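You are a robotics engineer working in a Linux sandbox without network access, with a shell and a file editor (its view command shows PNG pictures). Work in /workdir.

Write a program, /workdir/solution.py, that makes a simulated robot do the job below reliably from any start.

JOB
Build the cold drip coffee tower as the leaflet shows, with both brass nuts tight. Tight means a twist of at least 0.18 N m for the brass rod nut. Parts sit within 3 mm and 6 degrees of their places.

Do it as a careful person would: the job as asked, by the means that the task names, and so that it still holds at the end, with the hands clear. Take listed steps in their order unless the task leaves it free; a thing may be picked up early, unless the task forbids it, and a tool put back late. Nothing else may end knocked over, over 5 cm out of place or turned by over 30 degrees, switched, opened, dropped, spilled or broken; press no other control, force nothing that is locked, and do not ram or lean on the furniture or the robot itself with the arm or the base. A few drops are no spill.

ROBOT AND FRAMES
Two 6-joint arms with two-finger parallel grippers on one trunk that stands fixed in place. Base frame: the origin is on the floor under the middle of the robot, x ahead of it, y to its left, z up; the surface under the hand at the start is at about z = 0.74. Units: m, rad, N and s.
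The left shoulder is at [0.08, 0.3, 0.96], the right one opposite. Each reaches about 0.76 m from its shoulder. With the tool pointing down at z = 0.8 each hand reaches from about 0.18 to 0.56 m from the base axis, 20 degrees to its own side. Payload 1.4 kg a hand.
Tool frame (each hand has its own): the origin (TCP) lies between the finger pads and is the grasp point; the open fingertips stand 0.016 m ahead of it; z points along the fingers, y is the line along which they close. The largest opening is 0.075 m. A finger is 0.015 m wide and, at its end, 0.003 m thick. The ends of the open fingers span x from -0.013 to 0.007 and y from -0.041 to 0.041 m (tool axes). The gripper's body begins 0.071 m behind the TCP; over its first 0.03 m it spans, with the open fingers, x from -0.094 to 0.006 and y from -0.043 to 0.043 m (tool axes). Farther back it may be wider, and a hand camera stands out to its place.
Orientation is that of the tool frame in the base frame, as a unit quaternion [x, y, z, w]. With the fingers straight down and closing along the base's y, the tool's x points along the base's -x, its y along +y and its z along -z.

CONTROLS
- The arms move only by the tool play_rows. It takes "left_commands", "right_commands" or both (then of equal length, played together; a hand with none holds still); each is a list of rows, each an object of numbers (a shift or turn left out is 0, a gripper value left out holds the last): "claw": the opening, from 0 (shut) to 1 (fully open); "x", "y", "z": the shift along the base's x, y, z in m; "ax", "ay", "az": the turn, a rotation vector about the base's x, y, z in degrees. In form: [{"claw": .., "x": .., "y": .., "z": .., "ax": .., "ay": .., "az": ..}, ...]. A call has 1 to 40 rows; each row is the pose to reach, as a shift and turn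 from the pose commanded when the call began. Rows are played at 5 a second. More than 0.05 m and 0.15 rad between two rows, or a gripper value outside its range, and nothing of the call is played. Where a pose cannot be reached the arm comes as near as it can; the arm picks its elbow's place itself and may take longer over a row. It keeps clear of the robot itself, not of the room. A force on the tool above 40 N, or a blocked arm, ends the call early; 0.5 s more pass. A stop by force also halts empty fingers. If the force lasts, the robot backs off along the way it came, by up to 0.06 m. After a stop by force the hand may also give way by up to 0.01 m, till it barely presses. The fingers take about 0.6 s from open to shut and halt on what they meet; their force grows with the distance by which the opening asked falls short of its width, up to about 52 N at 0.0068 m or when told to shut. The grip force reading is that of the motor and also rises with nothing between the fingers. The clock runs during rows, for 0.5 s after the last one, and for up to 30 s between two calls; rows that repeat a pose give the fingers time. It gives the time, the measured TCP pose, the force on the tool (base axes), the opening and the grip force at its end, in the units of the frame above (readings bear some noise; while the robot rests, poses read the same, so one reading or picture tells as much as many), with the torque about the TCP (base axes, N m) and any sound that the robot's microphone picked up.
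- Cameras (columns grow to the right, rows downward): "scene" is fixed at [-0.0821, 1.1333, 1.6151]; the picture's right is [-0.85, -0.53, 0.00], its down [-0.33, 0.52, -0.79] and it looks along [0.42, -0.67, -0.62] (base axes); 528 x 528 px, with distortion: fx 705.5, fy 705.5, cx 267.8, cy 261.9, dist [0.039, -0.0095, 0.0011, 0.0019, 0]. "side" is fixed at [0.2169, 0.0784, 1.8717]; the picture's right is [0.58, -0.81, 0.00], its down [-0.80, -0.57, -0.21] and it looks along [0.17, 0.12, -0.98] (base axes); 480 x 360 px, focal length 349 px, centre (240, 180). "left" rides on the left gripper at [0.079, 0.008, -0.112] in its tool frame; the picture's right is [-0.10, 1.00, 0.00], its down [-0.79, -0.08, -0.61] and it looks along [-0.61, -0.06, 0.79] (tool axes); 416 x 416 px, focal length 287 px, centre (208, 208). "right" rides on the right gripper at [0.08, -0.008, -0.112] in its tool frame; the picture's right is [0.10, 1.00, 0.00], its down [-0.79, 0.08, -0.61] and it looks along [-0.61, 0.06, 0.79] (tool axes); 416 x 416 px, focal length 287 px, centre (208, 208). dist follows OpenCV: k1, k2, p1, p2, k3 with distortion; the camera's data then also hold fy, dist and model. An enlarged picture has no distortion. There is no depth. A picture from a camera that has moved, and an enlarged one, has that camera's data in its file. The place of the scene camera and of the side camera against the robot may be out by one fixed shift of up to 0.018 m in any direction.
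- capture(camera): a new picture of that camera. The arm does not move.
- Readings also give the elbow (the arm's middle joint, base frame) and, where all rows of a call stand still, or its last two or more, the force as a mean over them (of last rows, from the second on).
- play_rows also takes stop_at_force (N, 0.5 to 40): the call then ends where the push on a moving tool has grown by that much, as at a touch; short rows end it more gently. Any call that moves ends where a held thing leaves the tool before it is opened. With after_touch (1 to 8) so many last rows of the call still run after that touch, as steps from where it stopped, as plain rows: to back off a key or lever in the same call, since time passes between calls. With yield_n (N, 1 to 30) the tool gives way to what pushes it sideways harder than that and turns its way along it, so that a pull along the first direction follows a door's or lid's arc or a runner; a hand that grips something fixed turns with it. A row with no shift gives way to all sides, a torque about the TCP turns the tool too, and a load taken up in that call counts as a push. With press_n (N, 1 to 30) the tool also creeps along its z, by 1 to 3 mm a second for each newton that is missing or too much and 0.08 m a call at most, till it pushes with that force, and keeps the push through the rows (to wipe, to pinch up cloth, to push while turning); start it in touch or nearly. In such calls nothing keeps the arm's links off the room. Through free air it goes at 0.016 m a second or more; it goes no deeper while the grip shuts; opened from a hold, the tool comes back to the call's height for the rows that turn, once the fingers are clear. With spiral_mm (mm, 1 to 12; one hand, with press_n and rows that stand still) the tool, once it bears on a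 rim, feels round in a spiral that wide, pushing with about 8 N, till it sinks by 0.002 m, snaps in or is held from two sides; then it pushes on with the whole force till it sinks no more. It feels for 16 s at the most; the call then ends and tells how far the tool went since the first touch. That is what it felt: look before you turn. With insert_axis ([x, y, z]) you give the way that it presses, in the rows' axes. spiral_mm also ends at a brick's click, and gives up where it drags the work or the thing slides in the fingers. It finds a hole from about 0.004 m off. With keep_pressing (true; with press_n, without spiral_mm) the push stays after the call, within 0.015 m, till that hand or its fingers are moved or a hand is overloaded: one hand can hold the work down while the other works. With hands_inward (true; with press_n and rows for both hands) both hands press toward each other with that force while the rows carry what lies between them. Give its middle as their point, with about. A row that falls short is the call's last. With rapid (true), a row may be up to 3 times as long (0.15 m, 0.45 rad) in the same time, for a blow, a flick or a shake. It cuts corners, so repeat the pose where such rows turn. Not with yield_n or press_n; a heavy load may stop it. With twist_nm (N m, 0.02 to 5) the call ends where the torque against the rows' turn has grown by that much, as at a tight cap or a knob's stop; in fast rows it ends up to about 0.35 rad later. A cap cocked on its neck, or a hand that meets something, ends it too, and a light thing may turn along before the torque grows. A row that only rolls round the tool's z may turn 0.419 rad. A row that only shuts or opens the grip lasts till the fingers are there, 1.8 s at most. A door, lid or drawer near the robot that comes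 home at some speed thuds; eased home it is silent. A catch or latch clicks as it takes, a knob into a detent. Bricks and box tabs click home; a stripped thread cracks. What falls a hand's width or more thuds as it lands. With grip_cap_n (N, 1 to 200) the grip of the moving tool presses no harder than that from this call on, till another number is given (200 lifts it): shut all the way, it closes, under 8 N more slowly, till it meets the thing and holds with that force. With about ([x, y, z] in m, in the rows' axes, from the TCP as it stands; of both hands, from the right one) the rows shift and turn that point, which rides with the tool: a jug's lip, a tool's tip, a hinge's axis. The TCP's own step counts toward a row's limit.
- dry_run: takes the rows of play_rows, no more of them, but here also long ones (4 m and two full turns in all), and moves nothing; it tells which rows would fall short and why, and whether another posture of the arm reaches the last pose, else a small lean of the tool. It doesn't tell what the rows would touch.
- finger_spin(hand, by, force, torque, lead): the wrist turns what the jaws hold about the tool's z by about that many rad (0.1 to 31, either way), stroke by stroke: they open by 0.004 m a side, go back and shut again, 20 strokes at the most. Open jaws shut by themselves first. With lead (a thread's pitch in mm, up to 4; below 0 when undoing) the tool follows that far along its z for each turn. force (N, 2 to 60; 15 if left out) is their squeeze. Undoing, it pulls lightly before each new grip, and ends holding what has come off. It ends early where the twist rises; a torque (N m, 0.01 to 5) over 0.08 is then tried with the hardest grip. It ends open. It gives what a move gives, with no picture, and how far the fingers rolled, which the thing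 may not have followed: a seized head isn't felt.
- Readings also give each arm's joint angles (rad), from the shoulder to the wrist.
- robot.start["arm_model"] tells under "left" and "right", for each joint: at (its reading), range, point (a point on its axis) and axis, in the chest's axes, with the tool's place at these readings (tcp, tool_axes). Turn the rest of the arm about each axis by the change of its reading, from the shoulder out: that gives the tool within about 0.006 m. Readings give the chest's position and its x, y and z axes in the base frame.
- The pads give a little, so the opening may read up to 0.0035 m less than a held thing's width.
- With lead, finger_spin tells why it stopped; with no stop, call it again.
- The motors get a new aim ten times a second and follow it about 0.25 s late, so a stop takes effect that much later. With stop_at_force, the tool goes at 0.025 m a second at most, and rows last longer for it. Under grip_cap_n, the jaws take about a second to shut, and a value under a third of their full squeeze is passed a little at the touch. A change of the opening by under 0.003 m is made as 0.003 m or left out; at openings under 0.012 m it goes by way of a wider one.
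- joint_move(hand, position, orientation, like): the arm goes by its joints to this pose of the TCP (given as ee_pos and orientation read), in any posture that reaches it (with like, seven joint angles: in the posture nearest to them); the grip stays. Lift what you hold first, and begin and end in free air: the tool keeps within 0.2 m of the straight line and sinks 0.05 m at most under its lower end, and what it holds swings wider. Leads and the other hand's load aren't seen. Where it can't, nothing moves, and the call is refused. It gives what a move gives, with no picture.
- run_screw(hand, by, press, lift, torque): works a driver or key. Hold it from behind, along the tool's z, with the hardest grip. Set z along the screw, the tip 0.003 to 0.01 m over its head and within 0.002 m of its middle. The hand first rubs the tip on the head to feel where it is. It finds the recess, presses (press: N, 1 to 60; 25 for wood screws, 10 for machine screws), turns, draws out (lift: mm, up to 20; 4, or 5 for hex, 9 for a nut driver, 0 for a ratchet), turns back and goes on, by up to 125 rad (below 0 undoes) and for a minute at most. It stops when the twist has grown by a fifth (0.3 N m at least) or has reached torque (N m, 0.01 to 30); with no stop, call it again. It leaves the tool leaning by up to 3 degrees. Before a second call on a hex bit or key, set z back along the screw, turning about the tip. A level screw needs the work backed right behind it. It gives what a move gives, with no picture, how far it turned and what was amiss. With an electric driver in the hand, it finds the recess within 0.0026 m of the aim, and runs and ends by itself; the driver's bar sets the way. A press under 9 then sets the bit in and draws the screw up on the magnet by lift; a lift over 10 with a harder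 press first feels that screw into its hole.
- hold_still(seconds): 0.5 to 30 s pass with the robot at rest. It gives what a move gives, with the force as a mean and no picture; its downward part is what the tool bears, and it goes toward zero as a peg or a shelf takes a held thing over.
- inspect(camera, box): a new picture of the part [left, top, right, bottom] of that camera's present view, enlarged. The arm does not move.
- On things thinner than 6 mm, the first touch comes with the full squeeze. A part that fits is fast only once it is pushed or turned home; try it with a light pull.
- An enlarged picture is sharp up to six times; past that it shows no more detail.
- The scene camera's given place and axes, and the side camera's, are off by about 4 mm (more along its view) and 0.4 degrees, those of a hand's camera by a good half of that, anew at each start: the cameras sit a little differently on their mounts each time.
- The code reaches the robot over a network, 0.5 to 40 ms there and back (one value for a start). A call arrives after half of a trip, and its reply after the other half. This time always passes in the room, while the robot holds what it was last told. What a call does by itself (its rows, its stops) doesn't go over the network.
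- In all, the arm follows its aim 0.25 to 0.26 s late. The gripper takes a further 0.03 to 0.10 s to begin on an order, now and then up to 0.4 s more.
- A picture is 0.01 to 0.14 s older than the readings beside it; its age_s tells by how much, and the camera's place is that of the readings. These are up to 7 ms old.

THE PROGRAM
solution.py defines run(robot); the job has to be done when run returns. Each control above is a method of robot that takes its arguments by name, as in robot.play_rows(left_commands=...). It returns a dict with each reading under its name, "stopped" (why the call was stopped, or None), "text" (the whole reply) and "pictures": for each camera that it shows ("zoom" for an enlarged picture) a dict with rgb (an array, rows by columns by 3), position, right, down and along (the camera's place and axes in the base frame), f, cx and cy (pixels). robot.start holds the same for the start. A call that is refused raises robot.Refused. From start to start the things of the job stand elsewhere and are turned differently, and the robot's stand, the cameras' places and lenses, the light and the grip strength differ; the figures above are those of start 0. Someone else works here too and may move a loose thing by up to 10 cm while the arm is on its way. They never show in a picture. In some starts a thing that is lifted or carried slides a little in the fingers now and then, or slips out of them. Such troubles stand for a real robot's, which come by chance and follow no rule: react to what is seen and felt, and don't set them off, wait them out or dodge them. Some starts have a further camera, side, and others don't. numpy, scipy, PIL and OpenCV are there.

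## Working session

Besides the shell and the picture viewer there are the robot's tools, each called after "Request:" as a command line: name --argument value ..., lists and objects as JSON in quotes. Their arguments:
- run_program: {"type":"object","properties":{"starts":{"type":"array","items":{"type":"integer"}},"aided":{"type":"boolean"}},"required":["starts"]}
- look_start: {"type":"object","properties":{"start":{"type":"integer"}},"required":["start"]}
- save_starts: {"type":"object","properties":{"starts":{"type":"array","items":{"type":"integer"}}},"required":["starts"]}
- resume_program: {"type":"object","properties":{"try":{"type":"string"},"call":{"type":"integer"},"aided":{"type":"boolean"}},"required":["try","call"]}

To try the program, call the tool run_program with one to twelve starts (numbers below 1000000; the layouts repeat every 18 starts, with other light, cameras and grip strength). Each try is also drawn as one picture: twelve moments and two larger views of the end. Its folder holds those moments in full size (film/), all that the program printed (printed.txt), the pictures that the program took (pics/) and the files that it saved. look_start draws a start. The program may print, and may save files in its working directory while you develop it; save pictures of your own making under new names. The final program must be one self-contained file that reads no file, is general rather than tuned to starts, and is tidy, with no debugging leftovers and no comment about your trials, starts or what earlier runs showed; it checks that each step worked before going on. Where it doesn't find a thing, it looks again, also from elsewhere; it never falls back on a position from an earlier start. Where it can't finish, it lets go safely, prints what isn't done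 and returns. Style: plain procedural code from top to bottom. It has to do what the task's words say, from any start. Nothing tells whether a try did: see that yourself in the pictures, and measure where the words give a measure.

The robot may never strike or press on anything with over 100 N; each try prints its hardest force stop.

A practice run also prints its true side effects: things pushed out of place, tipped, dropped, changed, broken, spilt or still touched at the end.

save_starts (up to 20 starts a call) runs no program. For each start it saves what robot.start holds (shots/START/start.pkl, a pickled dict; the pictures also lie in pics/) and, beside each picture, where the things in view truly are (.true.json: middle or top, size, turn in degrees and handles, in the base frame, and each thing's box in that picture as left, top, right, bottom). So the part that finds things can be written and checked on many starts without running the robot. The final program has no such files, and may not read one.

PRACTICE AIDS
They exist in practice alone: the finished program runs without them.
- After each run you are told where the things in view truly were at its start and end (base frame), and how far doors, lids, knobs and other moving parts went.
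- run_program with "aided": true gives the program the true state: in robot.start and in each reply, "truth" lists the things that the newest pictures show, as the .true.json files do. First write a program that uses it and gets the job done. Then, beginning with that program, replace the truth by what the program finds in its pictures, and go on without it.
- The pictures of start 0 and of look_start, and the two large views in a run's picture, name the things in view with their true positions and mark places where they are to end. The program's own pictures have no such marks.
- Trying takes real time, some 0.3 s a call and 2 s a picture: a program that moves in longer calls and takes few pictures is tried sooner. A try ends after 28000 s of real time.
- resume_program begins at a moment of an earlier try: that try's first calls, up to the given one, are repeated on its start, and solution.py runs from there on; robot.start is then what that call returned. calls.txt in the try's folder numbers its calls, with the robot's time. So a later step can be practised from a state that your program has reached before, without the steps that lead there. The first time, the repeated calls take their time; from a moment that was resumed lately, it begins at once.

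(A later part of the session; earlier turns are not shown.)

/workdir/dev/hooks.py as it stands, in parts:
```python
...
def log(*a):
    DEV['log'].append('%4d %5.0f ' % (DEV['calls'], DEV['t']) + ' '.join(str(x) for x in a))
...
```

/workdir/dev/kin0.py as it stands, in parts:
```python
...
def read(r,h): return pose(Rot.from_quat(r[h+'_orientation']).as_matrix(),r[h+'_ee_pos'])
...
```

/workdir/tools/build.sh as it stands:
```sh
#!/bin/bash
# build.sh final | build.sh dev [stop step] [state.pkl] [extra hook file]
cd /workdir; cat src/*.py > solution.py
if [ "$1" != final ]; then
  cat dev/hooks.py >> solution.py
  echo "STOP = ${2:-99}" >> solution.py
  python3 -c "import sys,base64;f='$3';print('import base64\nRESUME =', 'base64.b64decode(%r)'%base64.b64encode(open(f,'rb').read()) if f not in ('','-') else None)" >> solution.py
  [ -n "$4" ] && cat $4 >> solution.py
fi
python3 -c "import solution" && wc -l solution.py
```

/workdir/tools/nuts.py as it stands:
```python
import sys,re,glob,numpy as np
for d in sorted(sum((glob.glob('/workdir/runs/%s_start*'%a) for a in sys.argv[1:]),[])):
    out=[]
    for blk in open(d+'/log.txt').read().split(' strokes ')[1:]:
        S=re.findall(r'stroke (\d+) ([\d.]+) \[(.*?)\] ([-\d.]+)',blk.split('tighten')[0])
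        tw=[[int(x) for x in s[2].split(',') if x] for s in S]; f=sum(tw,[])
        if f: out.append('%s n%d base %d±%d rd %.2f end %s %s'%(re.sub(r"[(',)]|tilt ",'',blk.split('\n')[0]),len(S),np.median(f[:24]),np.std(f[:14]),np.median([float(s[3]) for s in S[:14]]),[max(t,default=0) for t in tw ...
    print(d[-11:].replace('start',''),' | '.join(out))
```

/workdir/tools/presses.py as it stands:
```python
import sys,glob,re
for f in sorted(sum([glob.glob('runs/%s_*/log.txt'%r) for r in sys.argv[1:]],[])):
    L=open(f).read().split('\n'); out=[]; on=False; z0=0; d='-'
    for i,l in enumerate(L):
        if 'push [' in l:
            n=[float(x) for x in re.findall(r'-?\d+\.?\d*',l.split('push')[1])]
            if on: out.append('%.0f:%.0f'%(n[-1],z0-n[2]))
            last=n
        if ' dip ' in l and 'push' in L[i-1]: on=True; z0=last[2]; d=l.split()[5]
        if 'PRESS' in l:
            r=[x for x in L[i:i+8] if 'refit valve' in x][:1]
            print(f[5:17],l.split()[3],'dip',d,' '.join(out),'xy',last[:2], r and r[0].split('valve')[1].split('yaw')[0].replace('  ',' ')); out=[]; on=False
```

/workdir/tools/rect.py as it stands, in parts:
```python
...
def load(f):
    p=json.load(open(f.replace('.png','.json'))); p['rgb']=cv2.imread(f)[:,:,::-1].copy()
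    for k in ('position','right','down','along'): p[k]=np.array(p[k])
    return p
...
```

```bash
cd /workdir && tools/build.sh dev && python3 -m pyflakes solution.py 2>&1 | head -5; df -h /workdir | tail -1
```

```text
2618 solution.py
python3.13: No module named pyflakes
/dev/vda        252G   15G   67G  19% /
```

Request:
run_program --starts '[142,143,153,155,249,144,147,149]'

```text
start 142: the program ran to its end; ended at 2497 s after 1515 calls; force stops 0; side effects: none; picture: runs/035_start142/film.png
truly, at the start (base frame, m): cork mat middle [0.311, -0.039, 0.744], turned 128.0 degrees; red banded beaker middle [0.339, -0.219, 0.772], turned -36.0 degrees; long wooden spindle middle [0.744, 0.217, 0.784], turned -127.0 degrees; short wooden spindle middle [0.556, 0.032, 0.771], turned -30.0 degrees; wooden yoke middle [0.517, 0.194, 0.745], turned 70.0 degrees; long wooden spindle middle [0.553, -0.059, 0.784], turned 128.0 degrees; short wooden spindle middle [0.514, -0.244, 0.771], turned -119.0 degrees; wooden yoke middle [0.33, -0.431, 0.745], turned -42.0 degrees; green banded grounds cup middle [0.356, 0.213, 0.768], turned 146.0 degrees; blue banded water flask middle [0.667, 0.203, 0.783], turned 145.0 degrees; steel stem sieve middle [0.468, -0.524, 0.761], turned -10.0 degrees; white drip spreader middle [0.668, -0.446, 0.747], turned 99.0 degrees; blue drip valve middle [0.525, -0.395, 0.792], turned -156.0 degrees; wooden flask lid middle [0.372, 0.065, 0.747], turned -2.0 degrees; brass rod nut middle [0.479, 0.058, 0.748], turned 167.0 degrees; brass rod nut middle [0.34, -0.141, 0.748], turned 27.0 degrees
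truly, at the end (base frame, m): cork mat middle [0.453, -0.091, 0.764], turned 85.0 degrees; red banded beaker middle [0.454, -0.091, 0.801], turned -55.0 degrees; long wooden spindle middle [0.454, -0.02, 0.804], turned -149.0 degrees; short wooden spindle middle [0.454, -0.02, 0.889], turned -37.0 degrees; wooden yoke middle [0.452, -0.09, 0.853], turned -91.0 degrees; long wooden spindle middle [0.451, -0.16, 0.804], turned 153.0 degrees; short wooden spindle middle [0.451, -0.161, 0.889], turned -101.0 degrees; wooden yoke middle [0.452, -0.09, 0.925], turned 89.0 degrees; green banded grounds cup middle [0.453, -0.091, 0.87], turned 86.0 degrees; blue banded water flask middle [0.452, -0.091, 0.957], turned 74.0 degrees; steel stem sieve middle [0.453, -0.09, 0.867], turned 50.0 degrees; white drip spreader middle [0.454, -0.09, 0.899], turned 134.0 degrees; blue drip valve middle [0.452, -0.09, 0.97], turned -120.0 degrees; wooden flask lid middle [0.453, -0.091, 1.001], turned -21.0 degrees; brass rod nut middle [0.454, -0.021, 0.938], turned 157.0 degrees; brass rod nut middle [0.451, -0.161, 0.938], turned 28.0 degrees
step 15 1515  2497 end real 3777 cpu 384 mem 342

start 143: the program ran to its end; ended at 2130 s after 1223 calls; force stops 0; side effects: none; picture: runs/035_start143/film.png
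truly, at the start (base frame, m): cork mat middle [0.262, -0.058, 0.744], turned 57.0 degrees; red banded beaker middle [0.312, -0.517, 0.772], turned -81.0 degrees; long wooden spindle middle [0.524, 0.028, 0.784], turned -34.0 degrees; short wooden spindle middle [0.767, 0.141, 0.771], turned -174.0 degrees; wooden yoke middle [0.424, 0.068, 0.745], turned -94.0 degrees; long wooden spindle middle [0.635, -0.262, 0.784], turned 98.0 degrees; short wooden spindle middle [0.488, -0.435, 0.771], turned 35.0 degrees; wooden yoke middle [0.579, -0.594, 0.745], turned 57.0 degrees; green banded grounds cup middle [0.395, 0.287, 0.768], turned -109.0 degrees; blue banded water flask middle [0.621, 0.067, 0.783], turned 75.0 degrees; steel stem sieve middle [0.357, -0.25, 0.761], turned -59.0 degrees; white drip spreader middle [0.397, -0.463, 0.747], turned -2.0 degrees; blue drip valve middle [0.585, -0.079, 0.792], turned -19.0 degrees; wooden flask lid middle [0.499, 0.286, 0.747], turned -93.0 degrees; brass rod nut middle [0.373, -0.385, 0.748], turned -132.0 degrees; brass rod nut middle [0.548, -0.218, 0.748], turned 55.0 degrees
truly, at the end (base frame, m): cork mat middle [0.454, -0.14, 0.764], turned -4.0 degrees; red banded beaker middle [0.456, -0.141, 0.801], turned -39.0 degrees; long wooden spindle middle [0.455, -0.07, 0.804], turned -46.0 degrees; short wooden spindle middle [0.455, -0.071, 0.889], turned 163.0 degrees; wooden yoke middle [0.455, -0.14, 0.925], turned -90.0 degrees; long wooden spindle middle [0.455, -0.211, 0.804], turned 107.0 degrees; short wooden spindle middle [0.455, -0.21, 0.889], turned 69.0 degrees; wooden yoke middle [0.454, -0.141, 0.853], turned 90.0 degrees; green banded grounds cup middle [0.455, -0.141, 0.87], turned -163.0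 degrees; blue banded water flask middle [0.454, -0.141, 0.957], turned 52.0 degrees; steel stem sieve middle [0.456, -0.141, 0.867], turned -50.0 degrees; white drip spreader middle [0.455, -0.14, 0.899], turned 46.0 degrees; blue drip valve middle [0.454, -0.141, 0.97], turned -43.0 degrees; wooden flask lid middle [0.455, -0.14, 1.001], turned -140.0 degrees; brass rod nut middle [0.455, -0.21, 0.938], turned -99.0 degrees; brass rod nut middle [0.455, -0.07, 0.938], turned 57.0 degrees
step 15 1223  2130 end real 3161 cpu 365 mem 344

start 153: the program ran to its end; ended at 2408 s after 1500 calls; force stops 0; side effects: none; picture: runs/035_start153/film.png
truly, at the start (base frame, m): cork mat middle [0.268, 0.23, 0.744], turned 127.0 degrees; red banded beaker middle [0.558, -0.328, 0.772], turned 78.0 degrees; long wooden spindle middle [0.417, 0.332, 0.784], turned -72.0 degrees; short wooden spindle middle [0.531, 0.403, 0.771], turned 48.0 degrees; wooden yoke middle [0.411, 0.199, 0.745], turned -75.0 degrees; long wooden spindle middle [0.522, -0.175, 0.784], turned 39.0 degrees; short wooden spindle middle [0.344, -0.481, 0.771], turned 82.0 degrees; wooden yoke middle [0.399, -0.317, 0.745], turned 109.0 degrees; green banded grounds cup middle [0.271, 0.077, 0.768], turned -116.0 degrees; blue banded water flask middle [0.578, 0.334, 0.783], turned -2.0 degrees; steel stem sieve middle [0.525, -0.492, 0.761], turned 129.0 degrees; white drip spreader middle [0.271, -0.233, 0.747], turned -39.0 degrees; blue drip valve middle [0.578, -0.011, 0.792], turned 156.0 degrees; wooden flask lid middle [0.779, 0.215, 0.747], turned 58.0 degrees; brass rod nut middle [0.37, -0.191, 0.748], turned 167.0 degrees; brass rod nut middle [0.583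, -0.203, 0.748], turned -158.0 degrees
truly, at the end (base frame, m): cork mat middle [0.455, -0.039, 0.764], turned 71.0 degrees; red banded beaker middle [0.454, -0.039, 0.801], turned 82.0 degrees; long wooden spindle middle [0.455, 0.03, 0.804], turned -90.0 degrees; short wooden spindle middle [0.455, 0.03, 0.889], turned -146.0 degrees; wooden yoke middle [0.455, -0.04, 0.853], turned -90.0 degrees; long wooden spindle middle [0.454, -0.11, 0.804], turned 45.0 degrees; short wooden spindle middle [0.454, -0.11, 0.889], turned 135.0 degrees; wooden yoke middle [0.455, -0.04, 0.925], turned 90.0 degrees; green banded grounds cup middle [0.455, -0.04, 0.87], turned -126.0 degrees; blue banded water flask middle [0.455, -0.039, 0.957], turned -66.0 degrees; steel stem sieve middle [0.454, -0.04, 0.867], turned -177.0 degrees; white drip spreader middle [0.454, -0.04, 0.899], turned -7.0 degrees; blue drip valve middle [0.456, -0.039, 0.97], turned 127.0 degrees; wooden flask lid middle [0.456, -0.04, 1.001], turned 21.0 degrees; brass rod nut middle [0.455, 0.031, 0.938], turned -160.0 degrees; brass rod nut middle [0.454, -0.109, 0.938], turned -134.0 degrees
step 15 1500  2408 end real 3922 cpu 344 mem 343

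start 155: the program ran to its end; ended at 2002 s after 1151 calls; force stops 0; side effects: none; picture: runs/035_start155/film.png
truly, at the start (base frame, m): cork mat middle [0.323, -0.055, 0.744], turned -15.0 degrees; red banded beaker middle [0.268, -0.459, 0.772], turned 13.0 degrees; long wooden spindle middle [0.579, 0.208, 0.784], turned 99.0 degrees; short wooden spindle middle [0.586, 0.01, 0.771], turned -17.0 degrees; wooden yoke middle [0.469, 0.251, 0.745], turned 82.0 degrees; long wooden spindle middle [0.363, -0.311, 0.784], turned 19.0 degrees; short wooden spindle middle [0.675, -0.41, 0.771], turned 13.0 degrees; wooden yoke middle [0.622, -0.288, 0.745], turned -54.0 degrees; green banded grounds cup middle [0.275, -0.205, 0.768], turned -45.0 degrees; blue banded water flask middle [0.481, 0.075, 0.783], turned -113.0 degrees; steel stem sieve middle [0.438, -0.29, 0.761], turned -28.0 degrees; white drip spreader middle [0.405, -0.492, 0.747], turned 155.0 degrees; blue drip valve middle [0.519, -0.492, 0.792], turned 43.0 degrees; wooden flask lid middle [0.367, 0.39, 0.747], turned -123.0 degrees; brass rod nut middle [0.279, 0.132, 0.748], turned 47.0 degrees; brass rod nut middle [0.395, 0.111, 0.748], turned -68.0 degrees
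truly, at the end (base frame, m): cork mat middle [0.454, -0.09, 0.764], turned -46.0 degrees; red banded beaker middle [0.453, -0.089, 0.801], turned 76.0 degrees; long wooden spindle middle [0.453, -0.02, 0.804], turned 76.0 degrees; short wooden spindle middle [0.453, -0.02, 0.889], turned 7.0 degrees; wooden yoke middle [0.453, -0.091, 0.925], turned 90.0 degrees; long wooden spindle middle [0.454, -0.16, 0.804], turned 43.0 degrees; short wooden spindle middle [0.454, -0.161, 0.889], turned 42.0 degrees; wooden yoke middle [0.453, -0.09, 0.853], turned 91.0 degrees; green banded grounds cup middle [0.452, -0.09, 0.87], turned 14.0 degrees; blue banded water flask middle [0.452, -0.091, 0.957], turned -125.0 degrees; steel stem sieve middle [0.452, -0.09, 0.867], turned 1.0 degrees; white drip spreader middle [0.451, -0.091, 0.899], turned -146.0 degrees; blue drip valve middle [0.451, -0.091, 0.97], turned 102.0 degrees; wooden flask lid middle [0.452, -0.09, 1.001], turned -166.0 degrees; brass rod nut middle [0.453, -0.02, 0.938], turned 31.0 degrees; brass rod nut middle [0.454, -0.16, 0.938], turned -81.0 degrees
step 15 1151  2002 end real 3167 cpu 304 mem 342

start 249: the program ran to its end; ended at 2624 s after 1624 calls; force stops 0; side effects: none; picture: runs/035_start249/film.png
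truly, at the start (base frame, m): cork mat middle [0.77, 0.404, 0.744], turned -161.0 degrees; red banded beaker middle [0.677, -0.45, 0.772], turned -125.0 degrees; long wooden spindle middle [0.709, 0.175, 0.784], turned 0.0 degrees; short wooden spindle middle [0.535, 0.412, 0.771], turned 174.0 degrees; wooden yoke middle [0.593, 0.262, 0.745], turned 94.0 degrees; long wooden spindle middle [0.535, -0.334, 0.784], turned 172.0 degrees; short wooden spindle middle [0.46, -0.352, 0.771], turned 43.0 degrees; wooden yoke middle [0.643, -0.205, 0.745], turned 75.0 degrees; green banded grounds cup middle [0.485, -0.043, 0.768], turned -122.0 degrees; blue banded water flask middle [0.476, 0.093, 0.783], turned -175.0 degrees; steel stem sieve middle [0.472, -0.163, 0.761], turned -13.0 degrees; white drip spreader middle [0.473, -0.249, 0.747], turned 142.0 degrees; blue drip valve middle [0.567, -0.453, 0.792], turned 54.0 degrees; wooden flask lid middle [0.455, 0.281, 0.747], turned -123.0 degrees; brass rod nut middle [0.715, 0.119, 0.748], turned 5.0 degrees; brass rod nut middle [0.469, 0.167, 0.748], turned 84.0 degrees
truly, at the end (base frame, m): cork mat middle [0.599, 0.012, 0.764], turned -180.0 degrees; red banded beaker middle [0.598, 0.013, 0.801], turned -116.0 degrees; long wooden spindle middle [0.604, 0.082, 0.804], turned -10.0 degrees; short wooden spindle middle [0.604, 0.082, 0.889], turned 132.0 degrees; wooden yoke middle [0.6, 0.012, 0.925], turned 87.0 degrees; long wooden spindle middle [0.596, -0.058, 0.804], turned -169.0 degrees; short wooden spindle middle [0.596, -0.058, 0.889], turned 74.0 degrees; wooden yoke middle [0.599, 0.012, 0.853], turned 87.0 degrees; green banded grounds cup middle [0.6, 0.012, 0.87], turned -114.0 degrees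; blue banded water flask middle [0.601, 0.012, 0.957], turned 172.0 degrees; steel stem sieve middle [0.601, 0.012, 0.867], turned 2.0 degrees; white drip spreader middle [0.601, 0.012, 0.899], turned 157.0 degrees; blue drip valve middle [0.602, 0.013, 0.97], turned 107.0 degrees; wooden flask lid middle [0.601, 0.011, 1.001], turned -150.0 degrees; brass rod nut middle [0.596, -0.058, 0.938], turned -55.0 degrees; brass rod nut middle [0.604, 0.082, 0.938], turned 83.0 degrees
step 15 1624  2624 end real 3880 cpu 349 mem 331

start 144: the program ran to its end; ended at 2052 s after 1203 calls; force stops 0; side effects: none; picture: runs/035_start144/film.png
truly, at the start (base frame, m): cork mat middle [0.546, 0.322, 0.744], turned -111.0 degrees; red banded beaker middle [0.597, -0.145, 0.772], turned 15.0 degrees; long wooden spindle middle [0.659, 0.527, 0.784], turned -102.0 degrees; short wooden spindle middle [0.592, 0.489, 0.771], turned -59.0 degrees; wooden yoke middle [0.51, 0.418, 0.745], turned 2.0 degrees; long wooden spindle middle [0.565, 0.009, 0.784], turned 18.0 degrees; short wooden spindle middle [0.462, -0.238, 0.771], turned -68.0 degrees; wooden yoke middle [0.368, -0.077, 0.745], turned 49.0 degrees; green banded grounds cup middle [0.317, 0.277, 0.768], turned -31.0 degrees; blue banded water flask middle [0.413, 0.587, 0.783], turned -97.0 degrees; steel stem sieve middle [0.248, 0.128, 0.761], turned 31.0 degrees; white drip spreader middle [0.363, -0.332, 0.747], turned 176.0 degrees; blue drip valve middle [0.585, 0.192, 0.792], turned 74.0 degrees; wooden flask lid middle [0.337, 0.438, 0.747], turned -150.0 degrees; brass rod nut middle [0.405, 0.319, 0.748], turned 169.0 degrees; brass rod nut middle [0.31, 0.134, 0.748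], turned -83.0 degrees
truly, at the end (base frame, m): cork mat middle [0.454, 0.16, 0.764], turned -128.0 degrees; red banded beaker middle [0.453, 0.16, 0.801], turned 46.0 degrees; long wooden spindle middle [0.454, 0.229, 0.804], turned -136.0 degrees; short wooden spindle middle [0.454, 0.229, 0.889], turned -79.0 degrees; wooden yoke middle [0.453, 0.159, 0.925], turned -90.0 degrees; long wooden spindle middle [0.453, 0.089, 0.804], turned 19.0 degrees; short wooden spindle middle [0.453, 0.09, 0.889], turned -26.0 degrees; wooden yoke middle [0.453, 0.159, 0.853], turned 89.0 degrees; green banded grounds cup middle [0.452, 0.159, 0.87], turned -97.0 degrees; blue banded water flask middle [0.452, 0.16, 0.957], turned -163.0 degrees; steel stem sieve middle [0.451, 0.159, 0.867], turned 87.0 degrees; white drip spreader middle [0.452, 0.158, 0.899], turned -88.0 degrees; blue drip valve middle [0.451, 0.16, 0.97], turned 103.0 degrees; wooden flask lid middle [0.452, 0.161, 1.001], turned 162.0 degrees; brass rod nut middle [0.454, 0.23, 0.938], turned 163.0 degrees; brass rod nut middle [0.453, 0.09, 0.938], turned -55.0 degrees
step 15 1203  2052 end real 3249 cpu 310 mem 330

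start 147: the program ran to its end; ended at 2308 s after 1396 calls; force stops 0; side effects: none; picture: runs/035_start147/film.png
truly, at the start (base frame, m): cork mat middle [0.624, 0.123, 0.744], turned -88.0 degrees; red banded beaker middle [0.555, -0.118, 0.772], turned 150.0 degrees; long wooden spindle middle [0.454, 0.241, 0.784], turned -79.0 degrees; short wooden spindle middle [0.401, 0.461, 0.771], turned 68.0 degrees; wooden yoke middle [0.509, 0.368, 0.745], turned -74.0 degrees; long wooden spindle middle [0.697, -0.167, 0.784], turned 13.0 degrees; short wooden spindle middle [0.411, -0.2, 0.771], turned -1.0 degrees; wooden yoke middle [0.33, -0.096, 0.745], turned -101.0 degrees; green banded grounds cup middle [0.342, 0.372, 0.768], turned -73.0 degrees; blue banded water flask middle [0.393, 0.165, 0.783], turned -7.0 degrees; steel stem sieve middle [0.596, 0.0, 0.761], turned -147.0 degrees; white drip spreader middle [0.489, -0.314, 0.747], turned 163.0 degrees; blue drip valve middle [0.601, -0.234, 0.792], turned 171.0 degrees; wooden flask lid middle [0.619, 0.261, 0.747], turned -86.0 degrees; brass rod nut middle [0.629, 0.361, 0.748], turned 172.0 degrees; brass rod nut middle [0.413, 0.103, 0.748], turned 173.0 degrees
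truly, at the end (base frame, m): cork mat middle [0.505, 0.11, 0.764], turned -82.0 degrees; red banded beaker middle [0.505, 0.109, 0.801], turned -168.0 degrees; long wooden spindle middle [0.505, 0.181, 0.804], turned -80.0 degrees; short wooden spindle middle [0.505, 0.18, 0.889], turned 33.0 degrees; wooden yoke middle [0.505, 0.11, 0.925], turned -90.0 degrees; long wooden spindle middle [0.505, 0.039, 0.804], turned 38.0 degrees; short wooden spindle middle [0.505, 0.039, 0.889], turned 39.0 degrees; wooden yoke middle [0.505, 0.11, 0.853], turned -90.0 degrees; green banded grounds cup middle [0.504, 0.109, 0.87], turned -147.0 degrees; blue banded water flask middle [0.506, 0.11, 0.957], turned -23.0 degrees; steel stem sieve middle [0.503, 0.109, 0.867], turned -142.0 degrees; white drip spreader middle [0.503, 0.109, 0.899], turned 179.0 degrees; blue drip valve middle [0.507, 0.11, 0.97], turned -147.0 degrees; wooden flask lid middle [0.506, 0.109, 1.001], turned -104.0 degrees; brass rod nut middle [0.505, 0.18, 0.938], turned 166.0 degrees; brass rod nut middle [0.505, 0.04, 0.938], turned 166.0 degrees
step 15 1396  2308 end real 3730 cpu 321 mem 330

start 149: the program ran to its end; ended at 2529 s after 1558 calls; force stops 0; side effects: none; picture: runs/035_start149/film.png
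truly, at the start (base frame, m): cork mat middle [0.524, 0.28, 0.744], turned -141.0 degrees; red banded beaker middle [0.275, 0.206, 0.772], turned 77.0 degrees; long wooden spindle middle [0.493, 0.598, 0.784], turned 0.0 degrees; short wooden spindle middle [0.367, 0.37, 0.771], turned -127.0 degrees; wooden yoke middle [0.389, 0.495, 0.745], turned -100.0 degrees; long wooden spindle middle [0.524, 0.054, 0.784], turned -37.0 degrees; short wooden spindle middle [0.601, -0.166, 0.771], turned 19.0 degrees; wooden yoke middle [0.354, -0.016, 0.745], turned 134.0 degrees; green banded grounds cup middle [0.491, 0.481, 0.768], turned -126.0 degrees; blue banded water flask middle [0.446, 0.678, 0.783], turned 20.0 degrees; steel stem sieve middle [0.22, 0.123, 0.761], turned -119.0 degrees; white drip spreader middle [0.494, -0.096, 0.747], turned 10.0 degrees; blue drip valve middle [0.589, -0.066, 0.792], turned -9.0 degrees; wooden flask lid middle [0.299, 0.65, 0.747], turned -133.0 degrees; brass rod nut middle [0.216, 0.521, 0.748], turned 107.0 degrees; brass rod nut middle [0.507, 0.139, 0.748], turned -95.0 degrees
truly, at the end (base frame, m): cork mat middle [0.403, 0.21, 0.764], turned -116.0 degrees; red banded beaker middle [0.402, 0.208, 0.801], turned 132.0 degrees; long wooden spindle middle [0.403, 0.28, 0.804], turned -59.0 degrees; short wooden spindle middle [0.403, 0.28, 0.889], turned -145.0 degrees; wooden yoke middle [0.402, 0.21, 0.925], turned -91.0 degrees; long wooden spindle middle [0.402, 0.14, 0.804], turned -13.0 degrees; short wooden spindle middle [0.402, 0.14, 0.889], turned 63.0 degrees; wooden yoke middle [0.402, 0.21, 0.853], turned 89.0 degrees; green banded grounds cup middle [0.401, 0.21, 0.87], turned 162.0 degrees; blue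 banded water flask middle [0.401, 0.21, 0.957], turned -67.0 degrees; steel stem sieve middle [0.4, 0.21, 0.867], turned 5.0 degrees; white drip spreader middle [0.4, 0.21, 0.899], turned 40.0 degrees; blue drip valve middle [0.4, 0.211, 0.97], turned 7.0 degrees; wooden flask lid middle [0.401, 0.21, 1.001], turned 155.0 degrees; brass rod nut middle [0.403, 0.28, 0.938], turned 13.0 degrees; brass rod nut middle [0.402, 0.14, 0.938], turned -133.0 degrees
step 15 1558  2529 end real 3890 cpu 348 mem 334
```

```bash
cd /workdir; python3 tools/presses.py 035 | cut -c1-190; for s in 142 143 153 155 249 144 147 149; do echo -n "$s: "; grep "STEP\|STOPPED\|TEXT\|NUDGE\|MOVED\|seated False\|put False\|pick False\|line_up False\|lower False\|thread False\|withdraw False\|travel False\|poise False" runs/035_start$s/log.txt | awk '/STEP/{printf "[%s@%s] ", $5,$1; next} {printf "%s ", $3} END {print ""}'; done; python3 tools/nuts.py 035 | cut -c1-160
```

```text
035_start142 False dip -0.3 2:2 3:2 4:3 -2:2 xy [0.8, 1.7]  2 [ -1.2  0.1 199.4] lean [-1.  2.9] 
035_start142 False dip 1.3 0:4 2:4 2:5 6:5 -2:4 xy [2.2, 2.4]  2 [ -0.8  1. 196.3] lean [-1.2 2.1] 
035_start142 False dip -0.7 1:2 1:2 3:3 0:2 xy [2.5, 1.8]  2 [ -0.7  1.2 196.2] lean [-1.  2.6] 
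035_start142 False dip 0.6 -0:3 0:4 3:4 -1:-1 xy [4.0, -1.0]  2 [ -2.9  3. 200.8] lean [-0.7 1.1] 
035_start142 False dip 1.4 2:5 2:5 4:5 -0:5 xy [1.1, 1.6]  2 [ 0.2 -0.1 203. ] lean [-1.4 3.1] 
035_start142 False dip -0.8 2:2 5:2 4:2 7:2 -3:1 xy [1.6, 1.9]  2 [ -0.4  0.8 198. ] lean [-0.3 2.4] 
035_start142 True dip 0.1 2:2 4:3 5:3 6:4 6:7 8:10 7:13 9:14 10:14 13:15 -2:12 xy [4.8, 2.8]  2 [ 0.3  0. 178.3] lean [-0.2 0.4] 
035_start143 True dip 0.9 0:5 -0:11 0:13 2:14 4:14 5:14 -0:13 xy [3.6, 1.4]  2 [ -0.3  0.3 178.3] lean [-0.1 0.1] 
035_start144 True dip -1.5 2:4 -0:10 4:12 4:12 7:12 9:13 0:11 xy [3.8, -1.9]  2 [ 0.3  1.6 178.1] lean [-0.  0.1] 
035_start147 False dip 0.4 1:3 4:4 5:5 -1:3 xy [1.4, 0.6]  2 [ -0.3  1.2 196.8] lean [-0.8 1.3] 
035_start147 False dip -1.3 2:2 6:2 6:3 0:0 xy [0.7, 0.7]  2 [ -0.8  0.3 198. ] lean [-2.3 2.5] 
035_start147 False dip -2.7 2:1 3:4 5:4 0:2 xy [1.2, 1.6]  2 [ -0.5 -0.1 196.3] lean [-2.2 2.2] 
035_start147 False dip -5.0 2:1 4:1 6:2 0:-0 xy [2.4, 2.3]  2 [ -0.7  0.6 198.2] lean [-1.5 1.6] 
035_start147 False dip -3.3 2:2 4:3 6:4 1:2 xy [0.6, 2.3]  2 [ -0.4  0.4 196.1] lean [-1.2 2.5] 
035_start147 True dip -4.0 3:2 4:4 6:5 8:5 8:9 9:12 12:13 13:14 14:15 16:16 18:17 19:23 20:25 0:8 xy [6.2, 8.7]  2 [ 0.2 -1. 179.2] lean [ 2.3 -1.6] 
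035_start147 True dip -4.0  xy [0.7, -1.0]  2 [ 2.6 -2.3 178. ] lean [-0.1 -0. ] 
035_start149 False dip -1.4 2:1 1:2 3:2 2:1 xy [3.4, -1.5]  2 [ 0.7  0.4 198.7] lean [1. 3.1] 
035_start149 False dip 0.6 1:2 2:3 1:4 5:4 -1:4 xy [2.8, -0.9]  2 [ 0.3  0.9 198.3] lean [1.5 3.7] 
035_start149 False dip -0.4 1:2 2:3 4:3 6:4 1:3 xy [3.6, -1.1]  2 [ 0.3  0.9 196.7] lean [1.2 3.6] 
035_start149 False dip 0.6 -1:4 2:4 5:5 4:5 2:4 xy [2.3, -0.9]  2 [ 0.5 -0. 199.5] lean [1.2 4.4] 
035_start149 False dip 1.5 3:2 3:4 2:5 3:6 4:6 -1:5 xy [3.0, 0.5]  2 [ 0.4  1.4 199.1] lean [1.2 4. ] 
035_start149 False dip 0.7 1:3 -0:5 1:5 3:5 5:6 0:4 xy [3.4, -0.5]  2 [ 0.2  0.9 196.9] lean [1.4 3.8] 
035_start149 False dip 0.7 0:2 0:4 2:5 2:5 5:5 6:6 1:4 xy [4.8, 0.3]  2 [ 0.1  1. 195.9] lean [1.1 3.3] 
035_start149 True dip 1.2 1:3 1:5 2:6 3:6 6:6 8:7 7:10 5:13 8:14 9:15 8:16 10:17 10:20 12:20 12:21 16:21 14:22 2:13 xy [6.7, -0.4]  2 [ 0.9  1.8 178.2] lean [-0.1 0. ] 
035_start153 False dip 0.6 -1:3 2:3 4:4 0:2 xy [1.2, 0.8]  2 [ 0.5  0.5 197.7] lean [-1.  2.1] 
035_start153 False dip -1.4 1:1 2:2 5:2 0:0 xy [1.1, 1.5]  2 [ 0.  0.4 200.2] lean [-1.4 2.7] 
035_start153 False dip -0.4 1:2 1:3 3:3 -1:1 xy [0.6, 0.8]  2 [ -0.5  0.6 199.8] lean [-1.3 2.7] 
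035_start153 False dip -1.3 -2:2 2:3 4:3 0:1 xy [1.3, 0.7]  2 [ 0.  -1.9 204.3] lean [-2.2 3.8] 
035_start153 False dip 1.0 0:4 -0:5 3:5 4:6 0:4 xy [2.6, 2.2]  2 [ -0.8 -0.1 201.3] lean [-1.3 2.6] 
035_start153 False dip -0.3 -0:3 -0:4 4:4 4:5 -1:2 xy [1.9, 2.9]  2 [ -0.6  0.4 196.6] lean [-1.5 2.6] 
035_start153 False dip -3.5 1:0 2:1 3:1 6:2 8:2 0:-1 xy [2.2, 2.0]  2 [ -0.6  0.5 196.5] lean [-1.1 2.5] 
035_start153 True dip -0.0 -2:4 0:4 3:4 5:4 6:5 7:6 8:10 8:14 10:16 10:17 12:17 13:18 17:20 18:23 20:23 0:12 xy [6.0, 5.1]  2 [ 0.5 -1.2 178.4] lean [ 0.2 -0.3] 
035_start155 True dip 1.0 1:5 1:9 -0:14 2:14 2:14 6:15 1:13 xy [2.9, 1.8]  2 [ -1.7  1. 178. ] lean [0. 0.3] 
035_start249 True dip -1.7 0:11 4:11 5:11 7:12 -1:11 xy [2.8, 3.0]  2 [ -0.5 -2.2 177.9] lean [0. 0.1] 
142: [0@83] [1@119] [2@173] [3@228] [4@284] pick [5@346] [6@405] [7@460] lower lower lower lower put [8@602] [9@647] [10@693] [11@740] [12@960] [13@1186] [14@1240] poise line_up [15@1442] 
143: [0@81] [1@115] [2@157] [3@217] [4@260] [5@330] [6@366] [7@409] [8@445] lower lower [9@529] [10@574] [11@624] [12@822] [13@1016] [14@1082] [15@1132] NUDGE 
153: [0@81] [1@123] [2@165] [3@215] [4@262] lower [5@326] [6@367] [7@412] lower lower [8@497] [9@538] [10@583] [11@623] [12@843] [13@1062] [14@1121] [15@1339] lower lower lower 
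155: [0@82] [1@115] [2@151] [3@203] [4@251] [5@292] [6@335] [7@381] lower [8@430] [9@472] [10@515] [11@565] [12@782] MOVED pick [13@997] [14@1034] [15@1081] 
249: [0@81] [1@148] [2@192] [3@247] lower [4@321] poise line_up put put put put [5@452] MOVED pick [6@495] [7@559] [8@602] seated [9@705] [10@755] [11@806] [12@1129] MOVED pick [13@1470] [14@1507] [15@1561] 
144: [0@82] [1@119] [2@172] [3@219] lower [4@294] [5@335] [6@380] [7@428] [8@462] [9@505] [10@552] [11@600] [12@827] [13@1044] [14@1084] [15@1134] 
147: [0@81] [1@114] [2@153] [3@198] [4@255] [5@301] [6@344] [7@414] [8@474] [9@525] lower [10@581] [11@628] [12@859] [13@1096] [14@1138] seated [15@1328] 
149: [0@82] [1@119] [2@182] [3@231] [4@276] [5@329] MOVED pick [6@383] lower poise line_up lower lower put lower lower lower lower put lower lower lower lower put lower lower lower lower put [7@642] [8@677] [9@720] [10@761] [11@800] [12@1029] [13@1257] [14@1302] [15@1488] 
35_142 right 32 96 n25 base 7±2 rd 0.09 end [27, 41, 45] 0.48 | right 25 120 n19 base 6±1 rd 0.06 end [9, 32, 35] 0.39
35_143 right 25 96 n24 base 5±1 rd 0.06 end [10, 35, 37] 0.43 | right 18 120 n19 base 5±1 rd 0.08 end [10, 32, 39] 0.46
35_144 left 18 120 n19 base 4±1 rd 0.05 end [8, 35, 34] 0.42 | left 25 120 n19 base 6±2 rd 0.07 end [9, 33, 33] 0.41
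35_147 left 25 96 n24 base 4±1 rd 0.07 end [8, 38, 36] 0.44 | left 39 96 n24 base 5±1 rd 0.10 end [8, 32, 34] 0.4
35_149 left 11 120 n21 base 3±2 rd 0.07 end [22, 41, 32] 0.4 | left 11 120 n21 base 2±1 rd 0.07 end [21, 47, 43] 0.54
35_153 left 32 96 n24 base 6±1 rd 0.09 end [9, 36, 37] 0.43 | right 18 120 n19 base 4±2 rd 0.08 end [8, 31, 35] 0.37
35_155 right 32 96 n24 base 6±2 rd 0.07 end [11, 34, 39] 0.47 | right 18 120 n19 base 4±2 rd 0.07 end [7, 32, 36] 0.42
35_249 left 52 72 n32 base 8±3 rd 0.11 end [34, 41, 38] 0.45 | right 56 72 n32 base 9±2 rd 0.10 end [32, 46, 44] 0.53
```

```bash
cd /workdir && for s in 142 147 149 153; do echo -n "$s: "; awk '/STEP 14/{p=1} /STEP 15/{p=0} p' runs/035_start$s/log.txt | grep "refit valve" | sed 's/.*yaw \([-0-9.]*\) .*/\1/' | tr '\n' ' '; echo; done; awk '$1>=383 && $1<=642' runs/035_start149/log.txt | grep -v "bring_obs\|opening" | cut -c1-135 | sed 's/  */ /g; s/moved.*//' | head -75
```

```text
142: -89.8 -89.8 -36.3 -36.1 -35.7 -36.0 -42.6 -48.9 -55.6 -38.0 -44.3 -51.1 
147: -90.0 -90.0 -42.4 -42.0 -42.0 -48.5 -55.1 -61.4 -44.1 -50.7 -50.7 -50.8 -50.8 -50.8 -50.8 -50.6 
149: -90.4 -90.4 -54.8 -53.9 -53.9 -60.5 -66.8 -73.4 -55.9 -62.5 -69.0 -75.4 
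153: -88.9 -88.9 -102.5 -102.0 -102.1 -108.5 -115.1 -121.5 -104.1 -110.5 -116.8 -123.1 
 383 653 refit cup 2 [ 0.7 2.1 103.2] lean [-0.2 0. ] yaw -162.1 
 383 653 seated True
 383 653 ==== STEP 6 ('sieve', 'cup', 0, 105.5, 121, 158) real 816
 383 653 plan sieve [218.1 126.2 740. ] ('left', 'tilt 17', False) 16.3s
 389 679 refit sieve 1 [-88. 187.3 0. ] lean [0. 0.] yaw -90.9 
 391 681 refit sieve 1 [-88.1 187.3 0. ] lean [0. 0.] yaw -90.9 
 392 682 poise True 1 [-0. -0.2 0. 0.1 -0.1 -0.1] h 7.0 el 1.99
 395 687 dip True 3 -1.7 dq [ 0 41 -1 0 3 2] lag [ 5 19 8 3 8 -9]
 397 691 pick True
 401 695 refit sieve 2 [-244.1 97.5 37.7] lean [2.1 3.6] yaw -148.1 
 402 697 poise True 1 [ 0.7 2.1 0. 0.1 0. -0. ] h 8.7 el 1.15
 405 697 refit sieve 2 [-241.7 96. 23.4] lean [1.4 1.2] yaw -147.7 
 409 704 dip False 3 3.0 dq [ 1 4 2 -2 2 0] lag [ 4 48 4 15 5 -1]
 409 704 lower False 4 [ 1.5 -2.5 3. -0.6 0.1 -0.3] F [-1.0, 1.5, 4.2]
 414 714 refit sieve 1 [-237. 101.2 33.7] lean [ 0.2 -0.6] yaw -27.3 
 414 714 refit sieve 1 [-237.1 100.8 34. ] lean [ 5.3 14.2] yaw -27.0 
 415 716 poise False 1 [ 1.5 -0.1 0. -1.4 -3.8 -0.3] h 9.2 el 0.79
 415 716 line_up False
 419 719 refit sieve 2 [-238.7 96.1 30.5] lean [-0.1 -0.7] yaw 2.6 
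 420 720 poise True 1 [-1.3 -0.3 0. 0.3 0.4 0. ] h 7.6 el 1.37
 423 720 refit sieve 2 [-238.3 95.1 21.6] lean [-0. 0.9] yaw 2.4 
 426 726 dip False 2 6.4 dq [0 3 1 0 9 0] lag [ 1 45 2 3 -1 -3]
 426 726 lower False 3 [-0.7 0.4 6.4 -0.7 0.3 -0.2] F [-6.3, 4.3, 4.9]
 432 731 refit sieve 2 [-239.2 95.4 36. ] lean [-0.1 0.9] yaw 2.3 
 433 733 poise True 1 [ 2. 1.5 0. 0. -0.6 -0.3] h 6.6 el 1.35
 436 733 refit sieve 2 [-241.4 93.8 21.1] lean [ 0.4 -2.3] yaw 2.0 
 439 738 dip False 2 6.0 dq [-1 2 1 -1 2 0] lag [ -8 46 4 -10 -19 -5]
 439 738 lower False 3 [-3.7 1.4 6. 0.2 1.2 0.3] F [-5.0, 4.1, 7.0]
 441 742 put False
 444 744 refit sieve 1 [-272.1 130.8 36.4] lean [-3.1 1.6] yaw -10.9 
 446 747 poise True 2 [-1.1 0.1 0. -0.5 0.9 0.1] h 11.0 el 1.30
 448 747 refit sieve 1 [-276.8 131.8 26.3] lean [1.2 0.8] yaw -10.4 
 451 753 dip False 2 8.8 dq [ 3 4 2 0 11 2] lag [ 3 45 12 2 -21 -3]
 451 753 lower False 3 [ 2.1 -3.2 8.8 -1.2 -0.1 -0.2] F [-6.5, 4.9, 6.5]
 456 758 refit sieve 1 [-271. 132.9 31.4] lean [-2.2 0.4] yaw -10.4 
 457 760 poise True 1 [-0.4 2.6 0. 0.1 -0. -0.4] h 5.9 el 1.32
 459 760 refit sieve 1 [-273.5 132.3 20.9] lean [1.7 0.2] yaw -10.9 
 461 765 dip False 1 9.4 dq [-1 2 1 -2 1 0] lag [ -7 46 7 5 -17 -7]
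 461 765 lower False 2 [ 2.2 -3.4 9.4 -0.8 -0.3 0.2] F [-2.3, 2.7, 6.2]
 466 770 refit sieve 1 [-272.2 131.8 35.2] lean [-2.8 0.3] yaw -10.6 
 467 772 poise True 1 [ 1.7 1.6 0. -0.1 -0.4 -0.3] h 6.8 el 1.36
 469 772 refit sieve 1 [-273.6 129.9 21.5] lean [2.1 0. ] yaw -10.8 
 471 776 dip False 1 10.7 dq [0 2 0 0 2 0] lag [ -6 46 4 -3 -18 -3]
 471 776 lower False 2 [-0.6 -1.5 10.7 -0.4 0.3 0.3] F [-4.5, 5.3, 6.6]
 475 780 refit sieve 1 [-272.7 132.2 31. ] lean [0.5 0.9] yaw -11.1 
 476 782 poise True 1 [ 1.3 0.3 0. 0.3 -0.4 0.1] h 8.2 el 1.33
 478 782 refit sieve 1 [-276.7 128.3 22.7] lean [0.3 1.5] yaw -10.4 
 480 787 dip False 1 10.4 dq [-2 2 0 0 2 0] lag [ 0 46 3 -3 -6 -3]
 480 787 lower False 2 [ 0.2 -0.3 10.4 -0.9 0.4 -0. ] F [-4.2, 3.0, 5.3]
 481 788 put False
 486 797 refit sieve 2 [-205. 25.7 31.3] lean [0.2 0.8] yaw -168.6 
 487 799 poise True 1 [ 0.4 -1.7 0. -0.5 0.1 0.3] h 8.6 el 1.24
 490 799 refit sieve 2 [-211. 26. 22.] lean [2.1 0.4] yaw -167.8 
 493 804 dip False 2 5.7 dq [ 0 5 1 -1 -13 0] lag [-2 44 7 8 -1 -1]
 493 804 lower False 3 [ 1. -1.9 5.7 0.2 -0.3 -0.8] F [-1.3, 4.6, 6.1]
 499 810 refit sieve 2 [-202.7 28.6 32.4] lean [0.9 0.4] yaw -167.5 
 500 813 poise True 1 [-1.1 -2.9 0. -0.2 0.4 -0.5] h 7.6 el 1.19
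 503 813 refit sieve 2 [-209.5 24.6 22.4] lean [-2. 3.5] yaw -168.5 
 506 819 dip False 2 5.8 dq [-2 1 1 0 2 0] lag [ 8 47 13 -13 18 7]
 506 819 lower False 3 [-0.7 2.5 5.8 1.1 0.1 -0.3] F [-2.6, 2.0, 6.2]
 513 832 refit sieve 2 [-206. 25.7 34.9] lean [-1. 2.4] yaw -5.6 
 514 834 poise True 1 [ 1.7 1.6 0. 0. -0.4 -0. ] h 9.1 el 1.06
 517 834 refit sieve 2 [-205.5 22.1 23.6] lean [1. 0.4] yaw -6.0 
 520 839 dip False 2 5.7 dq [ 1 2 2 -2 2 2] lag [-5 49 1 10 -8 -1]
 520 839 lower False 3 [ 0.8 -0.6 5.7 0. -0.2 0.3] F [-8.1, 4.5, 7.1]
 526 844 refit sieve 2 [-205.4 24.7 35.1] lean [-0.6 2.2] yaw -6.5 
 527 846 poise True 1 [ 2.6 0.8 0. -0.1 -0.3 0.2] h 6.0 el 1.03
 530 846 refit sieve 2 [-207.6 22.8 20.1] lean [ 0.1 -0.3] yaw -5.8 
 533 852 dip False 2 5.8 dq [-1 1 1 -2 -1 0] lag [ -4 48 7 -5 -10 8]
 533 852 lower False 3 [-2.5 -0.1 5.8 0.2 0.5 -0.1] F [-6.7, 3.2, 6.0]
 535 855 put False
 539 857 refit sieve 2 [-202.5 61.6 29.6] lean [-0.4 2.3] yaw -11.7 
 540 859 poise True 1 [ 2. -0.2 0. 0.1 -0.2 -0.2] h 9.2 el 1.18
 543 859 refit sieve 2 [-208. 56.5 23.9] lean [0.4 2.4] yaw -11.3 
 546 865 dip False 2 6.4 dq [0 3 0 0 4 0] lag [ 6 47 12 9 10 0]
```

```bash
cd /workdir && cat > /tmp/yw2.py <<'EOF'
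import glob,re,pickle,os,numpy as np
rows=[]
def get(g):
    tr=pickle.load(open(g,'rb'))['truth']; v=[t for t in tr if 'valve' in t['name']]; fl=[t for t in tr if 'water flask' in t['name']]
    return (v[0],fl[0]) if v and fl else None
for f in sorted(glob.glob('runs/0[23]*_*/log.txt')):
    d=os.path.dirname(f); L=open(f).read().split('\n')
    idx=[i for i,l in enumerate(L) if 'PRESS' in l]
    if not idx: continue
    i=idx[0]; call=int(L[i].split()[0]); G=sorted(glob.glob(d+'/v*valve.pkl'))
    a=[g for g in G if int(os.path.basename(g)[1:5])<call]; b=[g for g in G if int(os.path.basename(g)[1:5])>call]
    if not(a and b): continue
    A,B=get(a[-1]),get(b[0])
    if not(A and B): continue
    j=i-1
    while 'push [' in L[j] : j-=1
    P=[[float(x) for x in re.findall(r'-?\d+\.?\d*',l.split('push')[1])] for l in L[j+1:i]]
    if not P: continue
    m=lambda x:(x+11.25)%22.5-11.25
    rows.append((abs(m(A[0]['yaw']-A[1]['yaw'])),'%s pre %5.1f post %5.1f dV %3.0f dF %3.0f'%(d[5:].replace('_start','_'),m(A[0]['yaw']-A[1]['yaw']),m(B[0]['yaw']-B[1]['yaw']),B[0]['yaw']-A[0]['yaw'],B[1]['yaw']-A[1]['yaw']),L[j].split()[5],' '.join('%.0f:%.0f'%(n[-1],P[0][2]-n[2]) for n in P)[:60]))
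for r in sorted(rows): print(*r[1:])
EOF
python3 /tmp/yw2.py
cat > /tmp/m.py <<'EOF'
import pickle,numpy as np
np.set_printoptions(precision=2,suppress=True,linewidth=200)
M=pickle.load(open('runs/035_start149/moves.pkl','rb'))
for m in M:
    if 440<=m['call']<=480: print(m['call'],m['hand'][0],m['free']+0,'q1',m['q1'],'want',((m['path'][-1]-m['q0'])*1e3).round().astype(int)[1:4],'err',((m['q1']-m['path'][-1])*1e3).round().astype(int)[1:4],'drag',(m['drag'][:,1]*1e3).round(),m['wrench'][:3])
EOF
python3 /tmp/m.py
```

```text
029_103 pre   0.5 post   0.5 dV   0 dF   0 1.0 1:0 0:6 2:7 4:7 4:8 8:8 -0:6
029_95 pre   1.0 post   1.0 dV   1 dF   1 -1.0 0:0 1:4 1:7 0:8 3:8 4:8 6:9 8:9 1:7
028_92 pre  -2.0 post  -1.0 dV   0 dF  -1 0.6 0:0 2:3 3:3 7:4 10:4 2:2
026_84 pre  -3.0 post  -4.0 dV  -1 dF   0 -7.1 9:0 11:1 15:1 14:2 17:2 16:2 18:3 20:6 0:0
028_106 pre   3.0 post   3.0 dV   0 dF   0 0.8 4:0 2:3 3:7 3:7 6:8 7:8 9:8 2:6
026_73 pre  -4.0 post  -3.0 dV   1 dF   0 -1.1 3:0 10:3 12:3 11:4 11:4 12:5 13:6 14:6 14:6 2:2
026_89 pre   4.5 post   5.5 dV   1 dF   0 -0.5 1:0 4:0 7:0 11:3 12:12 13:12 6:13 8:14 11:14 14:14 15:15 17:
028_93 pre  -5.0 post  -4.0 dV   1 dF   0 0.3 4:0 5:0 5:1 7:2 10:3 11:4 13:5 12:18 -2:12
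026_77 pre  -5.5 post  -4.5 dV   0 dF  -1 -1.6 2:0 4:8 13:9 13:10 18:10 16:11 -0:8
026_80 pre   5.5 post   4.5 dV  -1 dF   0 1.3 3:0 7:0 8:14 10:14 7:15 6:16 8:17 10:18 -1:14
030_112 pre   5.5 post   5.5 dV   0 dF   0 -0.1 2:0 3:0 4:1 8:1 8:2 10:3 10:4 11:12 12:13 -1:9
029_99 pre   6.0 post   5.0 dV  -1 dF   0 1.4 -2:0 0:5 2:6 1:6 3:7 5:7 1:5
026_76 pre   6.5 post   4.5 dV  -1 dF   1 1.4 2:0 9:1 10:2 11:2 7:12 13:13 11:15 12:15 -0:10
028_90 pre   6.5 post   5.5 dV  -1 dF   0 -0.5 0:0 2:0 2:0 4:1 7:1 10:1 11:2 13:3 10:13 -0:10
026_87 pre   7.0 post   7.0 dV   0 dF   0 -0.1 5:0 8:0 8:1 10:2 10:3 11:5 14:6 15:6 15:7 16:10 17:20 0:11
028_91 pre  -7.0 post  -6.0 dV   1 dF   0 -2.0 0:0 1:0 6:0 7:1 10:1 10:2 11:3 12:14 -1:12
028_97 pre  -7.0 post  -6.0 dV   1 dF   0 0.4 3:0 6:1 6:1 6:2 8:3 10:5 9:13 -2:8
029_104 pre   7.0 post   7.0 dV   0 dF   0 -0.3 0:0 3:0 6:1 6:1 8:2 9:2 11:3 12:8 13:9 12:14 15:14 1:10
028_100 pre  -7.5 post  -7.5 dV   0 dF   0 0.6 4:0 4:4 6:5 6:6 9:6 10:7 10:10 12:16 0:11
030_102 pre   9.0 post   9.0 dV   0 dF   0 1.4 2:0 2:0 5:1 6:1 8:2 8:7 10:8 11:11 12:12 15:12 16:13 18:16 1
030_121 pre   9.0 post   9.0 dV   0 dF   0 -2.6 4:0 6:0 7:1 8:2 9:3 10:4 11:6 11:9 12:14 14:16 14:17 -2:10
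030_109 pre   9.5 post  10.5 dV   1 dF   0 0.0 0:0 2:0 6:0 6:1 7:1 11:2 11:4 11:11 12:12 0:10
028_96 pre  10.5 post -11.0 dV   1 dF   0 -3.0 1:0 1:1 4:1 7:2 7:2 8:5 9:8 10:12 -1:7
030_119 pre  10.5 post  10.5 dV   0 dF   0 -0.6 1:0 3:0 6:0 6:1 7:1 11:2 10:6 12:9 12:12 12:13 2:10
030_125 pre  10.5 post -11.0 dV   1 dF   0 0.9 2:0 4:0 6:1 7:1 9:1 10:2 11:3 14:6 12:10 13:12 16:12 18:13 1
033_135 pre -10.5 post  11.0 dV  -1 dF   0 -1.9 2:0 5:0 8:1 8:1 11:2 10:3 11:4 13:6 14:7 15:8 16:17 16:17 17
029_98 pre  11.0 post  11.0 dV   0 dF   0 -1.6 2:0 2:0 6:0 4:1 8:1 10:2 10:8 11:9 12:12 12:13 1:10
440 l 0 q1 [-0.63  0.92  1.44  1.    0.49 -1.17] want [-32  -7  39] err [ 2 -3 -4] drag [ 25. -34.] [2.6, -1.3, -1.2]
441 l 0 q1 [-0.62  0.89  1.42  1.05  0.48 -1.17] want [-31  -7  42] err [ 5 -9  2] drag [ 25. -34.] [4.9, -2.7, -0.7]
442 l 1 q1 [-0.76  0.97  1.24  1.16  0.45 -1.06] want [  87 -174  113] err [-2 -4 -1] drag [ 26. -36.] [-2.1, 2.2, 1.5]
445 l 1 q1 [-0.74  0.98  1.3   1.06  0.5  -1.03] want [   6   64 -101] err [ 2 -1  3] drag [ 27. -35.] [2.2, -1.4, 1.8]
446 l 1 q1 [-0.74  0.98  1.3   1.06  0.53 -1.03] want [0 0 0] err [-1  0  1] drag [ 25. -35.] [-0.8, -0.1, 1.0]
449 l 0 q1 [-0.74  1.03  1.29  1.04  0.52 -1.02] want [ 52  -5 -23] err [ -6 -12   1] drag [ 25. -35.] [1.2, -1.7, 3.6]
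452 l 0 q1 [-0.74  1.01  1.28  1.08  0.53 -1.02] want [-30  -6  37] err [ 7 -8  0] drag [ 26. -36.] [3.4, -2.3, -1.2]
453 l 0 q1 [-0.74  0.99  1.26  1.12  0.53 -1.02] want [-33  -1  35] err [ 9 -9  7] drag [ 26. -36.] [4.8, -3.0, -2.0]
454 l 1 q1 [-0.74  0.99  1.28  1.11  0.52 -1.03] want [-11  20  -6] err [11 -6  2] drag [ 25. -35.] [5.1, -3.2, -1.4]
457 l 1 q1 [-0.73  1.    1.32  1.05  0.54 -1.  ] want [  4  33 -73] err [6 4 4] drag [ 25. -47.] [-1.1, 0.5, 0.7]
460 l 0 q1 [-0.74  1.03  1.3   1.03  0.54 -1.02] want [ 39 -11 -15] err [-9 -6  1] drag [ 25. -35.] [-0.6, 1.3, 2.8]
462 l 0 q1 [-0.74  1.01  1.28  1.07  0.53 -1.02] want [-31  -6  37] err [ 10 -11   0] drag [ 25. -35.] [4.5, -2.9, -0.4]
463 l 0 q1 [-0.74  0.97  1.29  1.09  0.53 -1.02] want [-34   3  33] err [ 1  9 -7] drag [ 25. -35.] [-0.2, 0.4, -2.3]
464 l 1 q1 [-0.74  0.97  1.29  1.1   0.53 -1.02] want [ 1 -2 12] err [-1  0 -5] drag [ 25. -35.] [-1.7, 2.7, 0.9]
467 l 1 q1 [-0.72  0.97  1.36  0.99  0.56 -0.99] want [  -3   68 -106] err [4 0 0] drag [ 26. -35.] [1.7, -1.9, -1.6]
470 l 0 q1 [-0.73  0.99  1.36  0.98  0.54 -1.02] want [ 32   2 -21] err [-13   1   7] drag [ 25. -35.] [-1.3, 2.4, 2.9]
472 l 0 q1 [-0.73  0.97  1.35  1.01  0.54 -1.02] want [-31  -6  38] err [ 4 -5 -6] drag [ 25. -35.] [6.5, -5.2, -1.7]
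473 l 1 q1 [-0.74  0.96  1.34  1.04  0.53 -1.01] want [-20  -8  37] err [ 9 -5 -6] drag [ 25. -35.] [2.2, -2.3, -2.4]
476 l 1 q1 [-0.74  0.98  1.33  1.02  0.53 -1.02] want [ 22 -10 -24] err [-1  0 -1] drag [ 25. -44.] [-2.1, 1.7, 1.2]
479 l 0 q1 [-0.73  1.01  1.34  1.    0.56 -1.01] want [ 45   4 -23] err [-11   3   7] drag [ 25. -35.] [-3.3, 2.5, 4.1]
```

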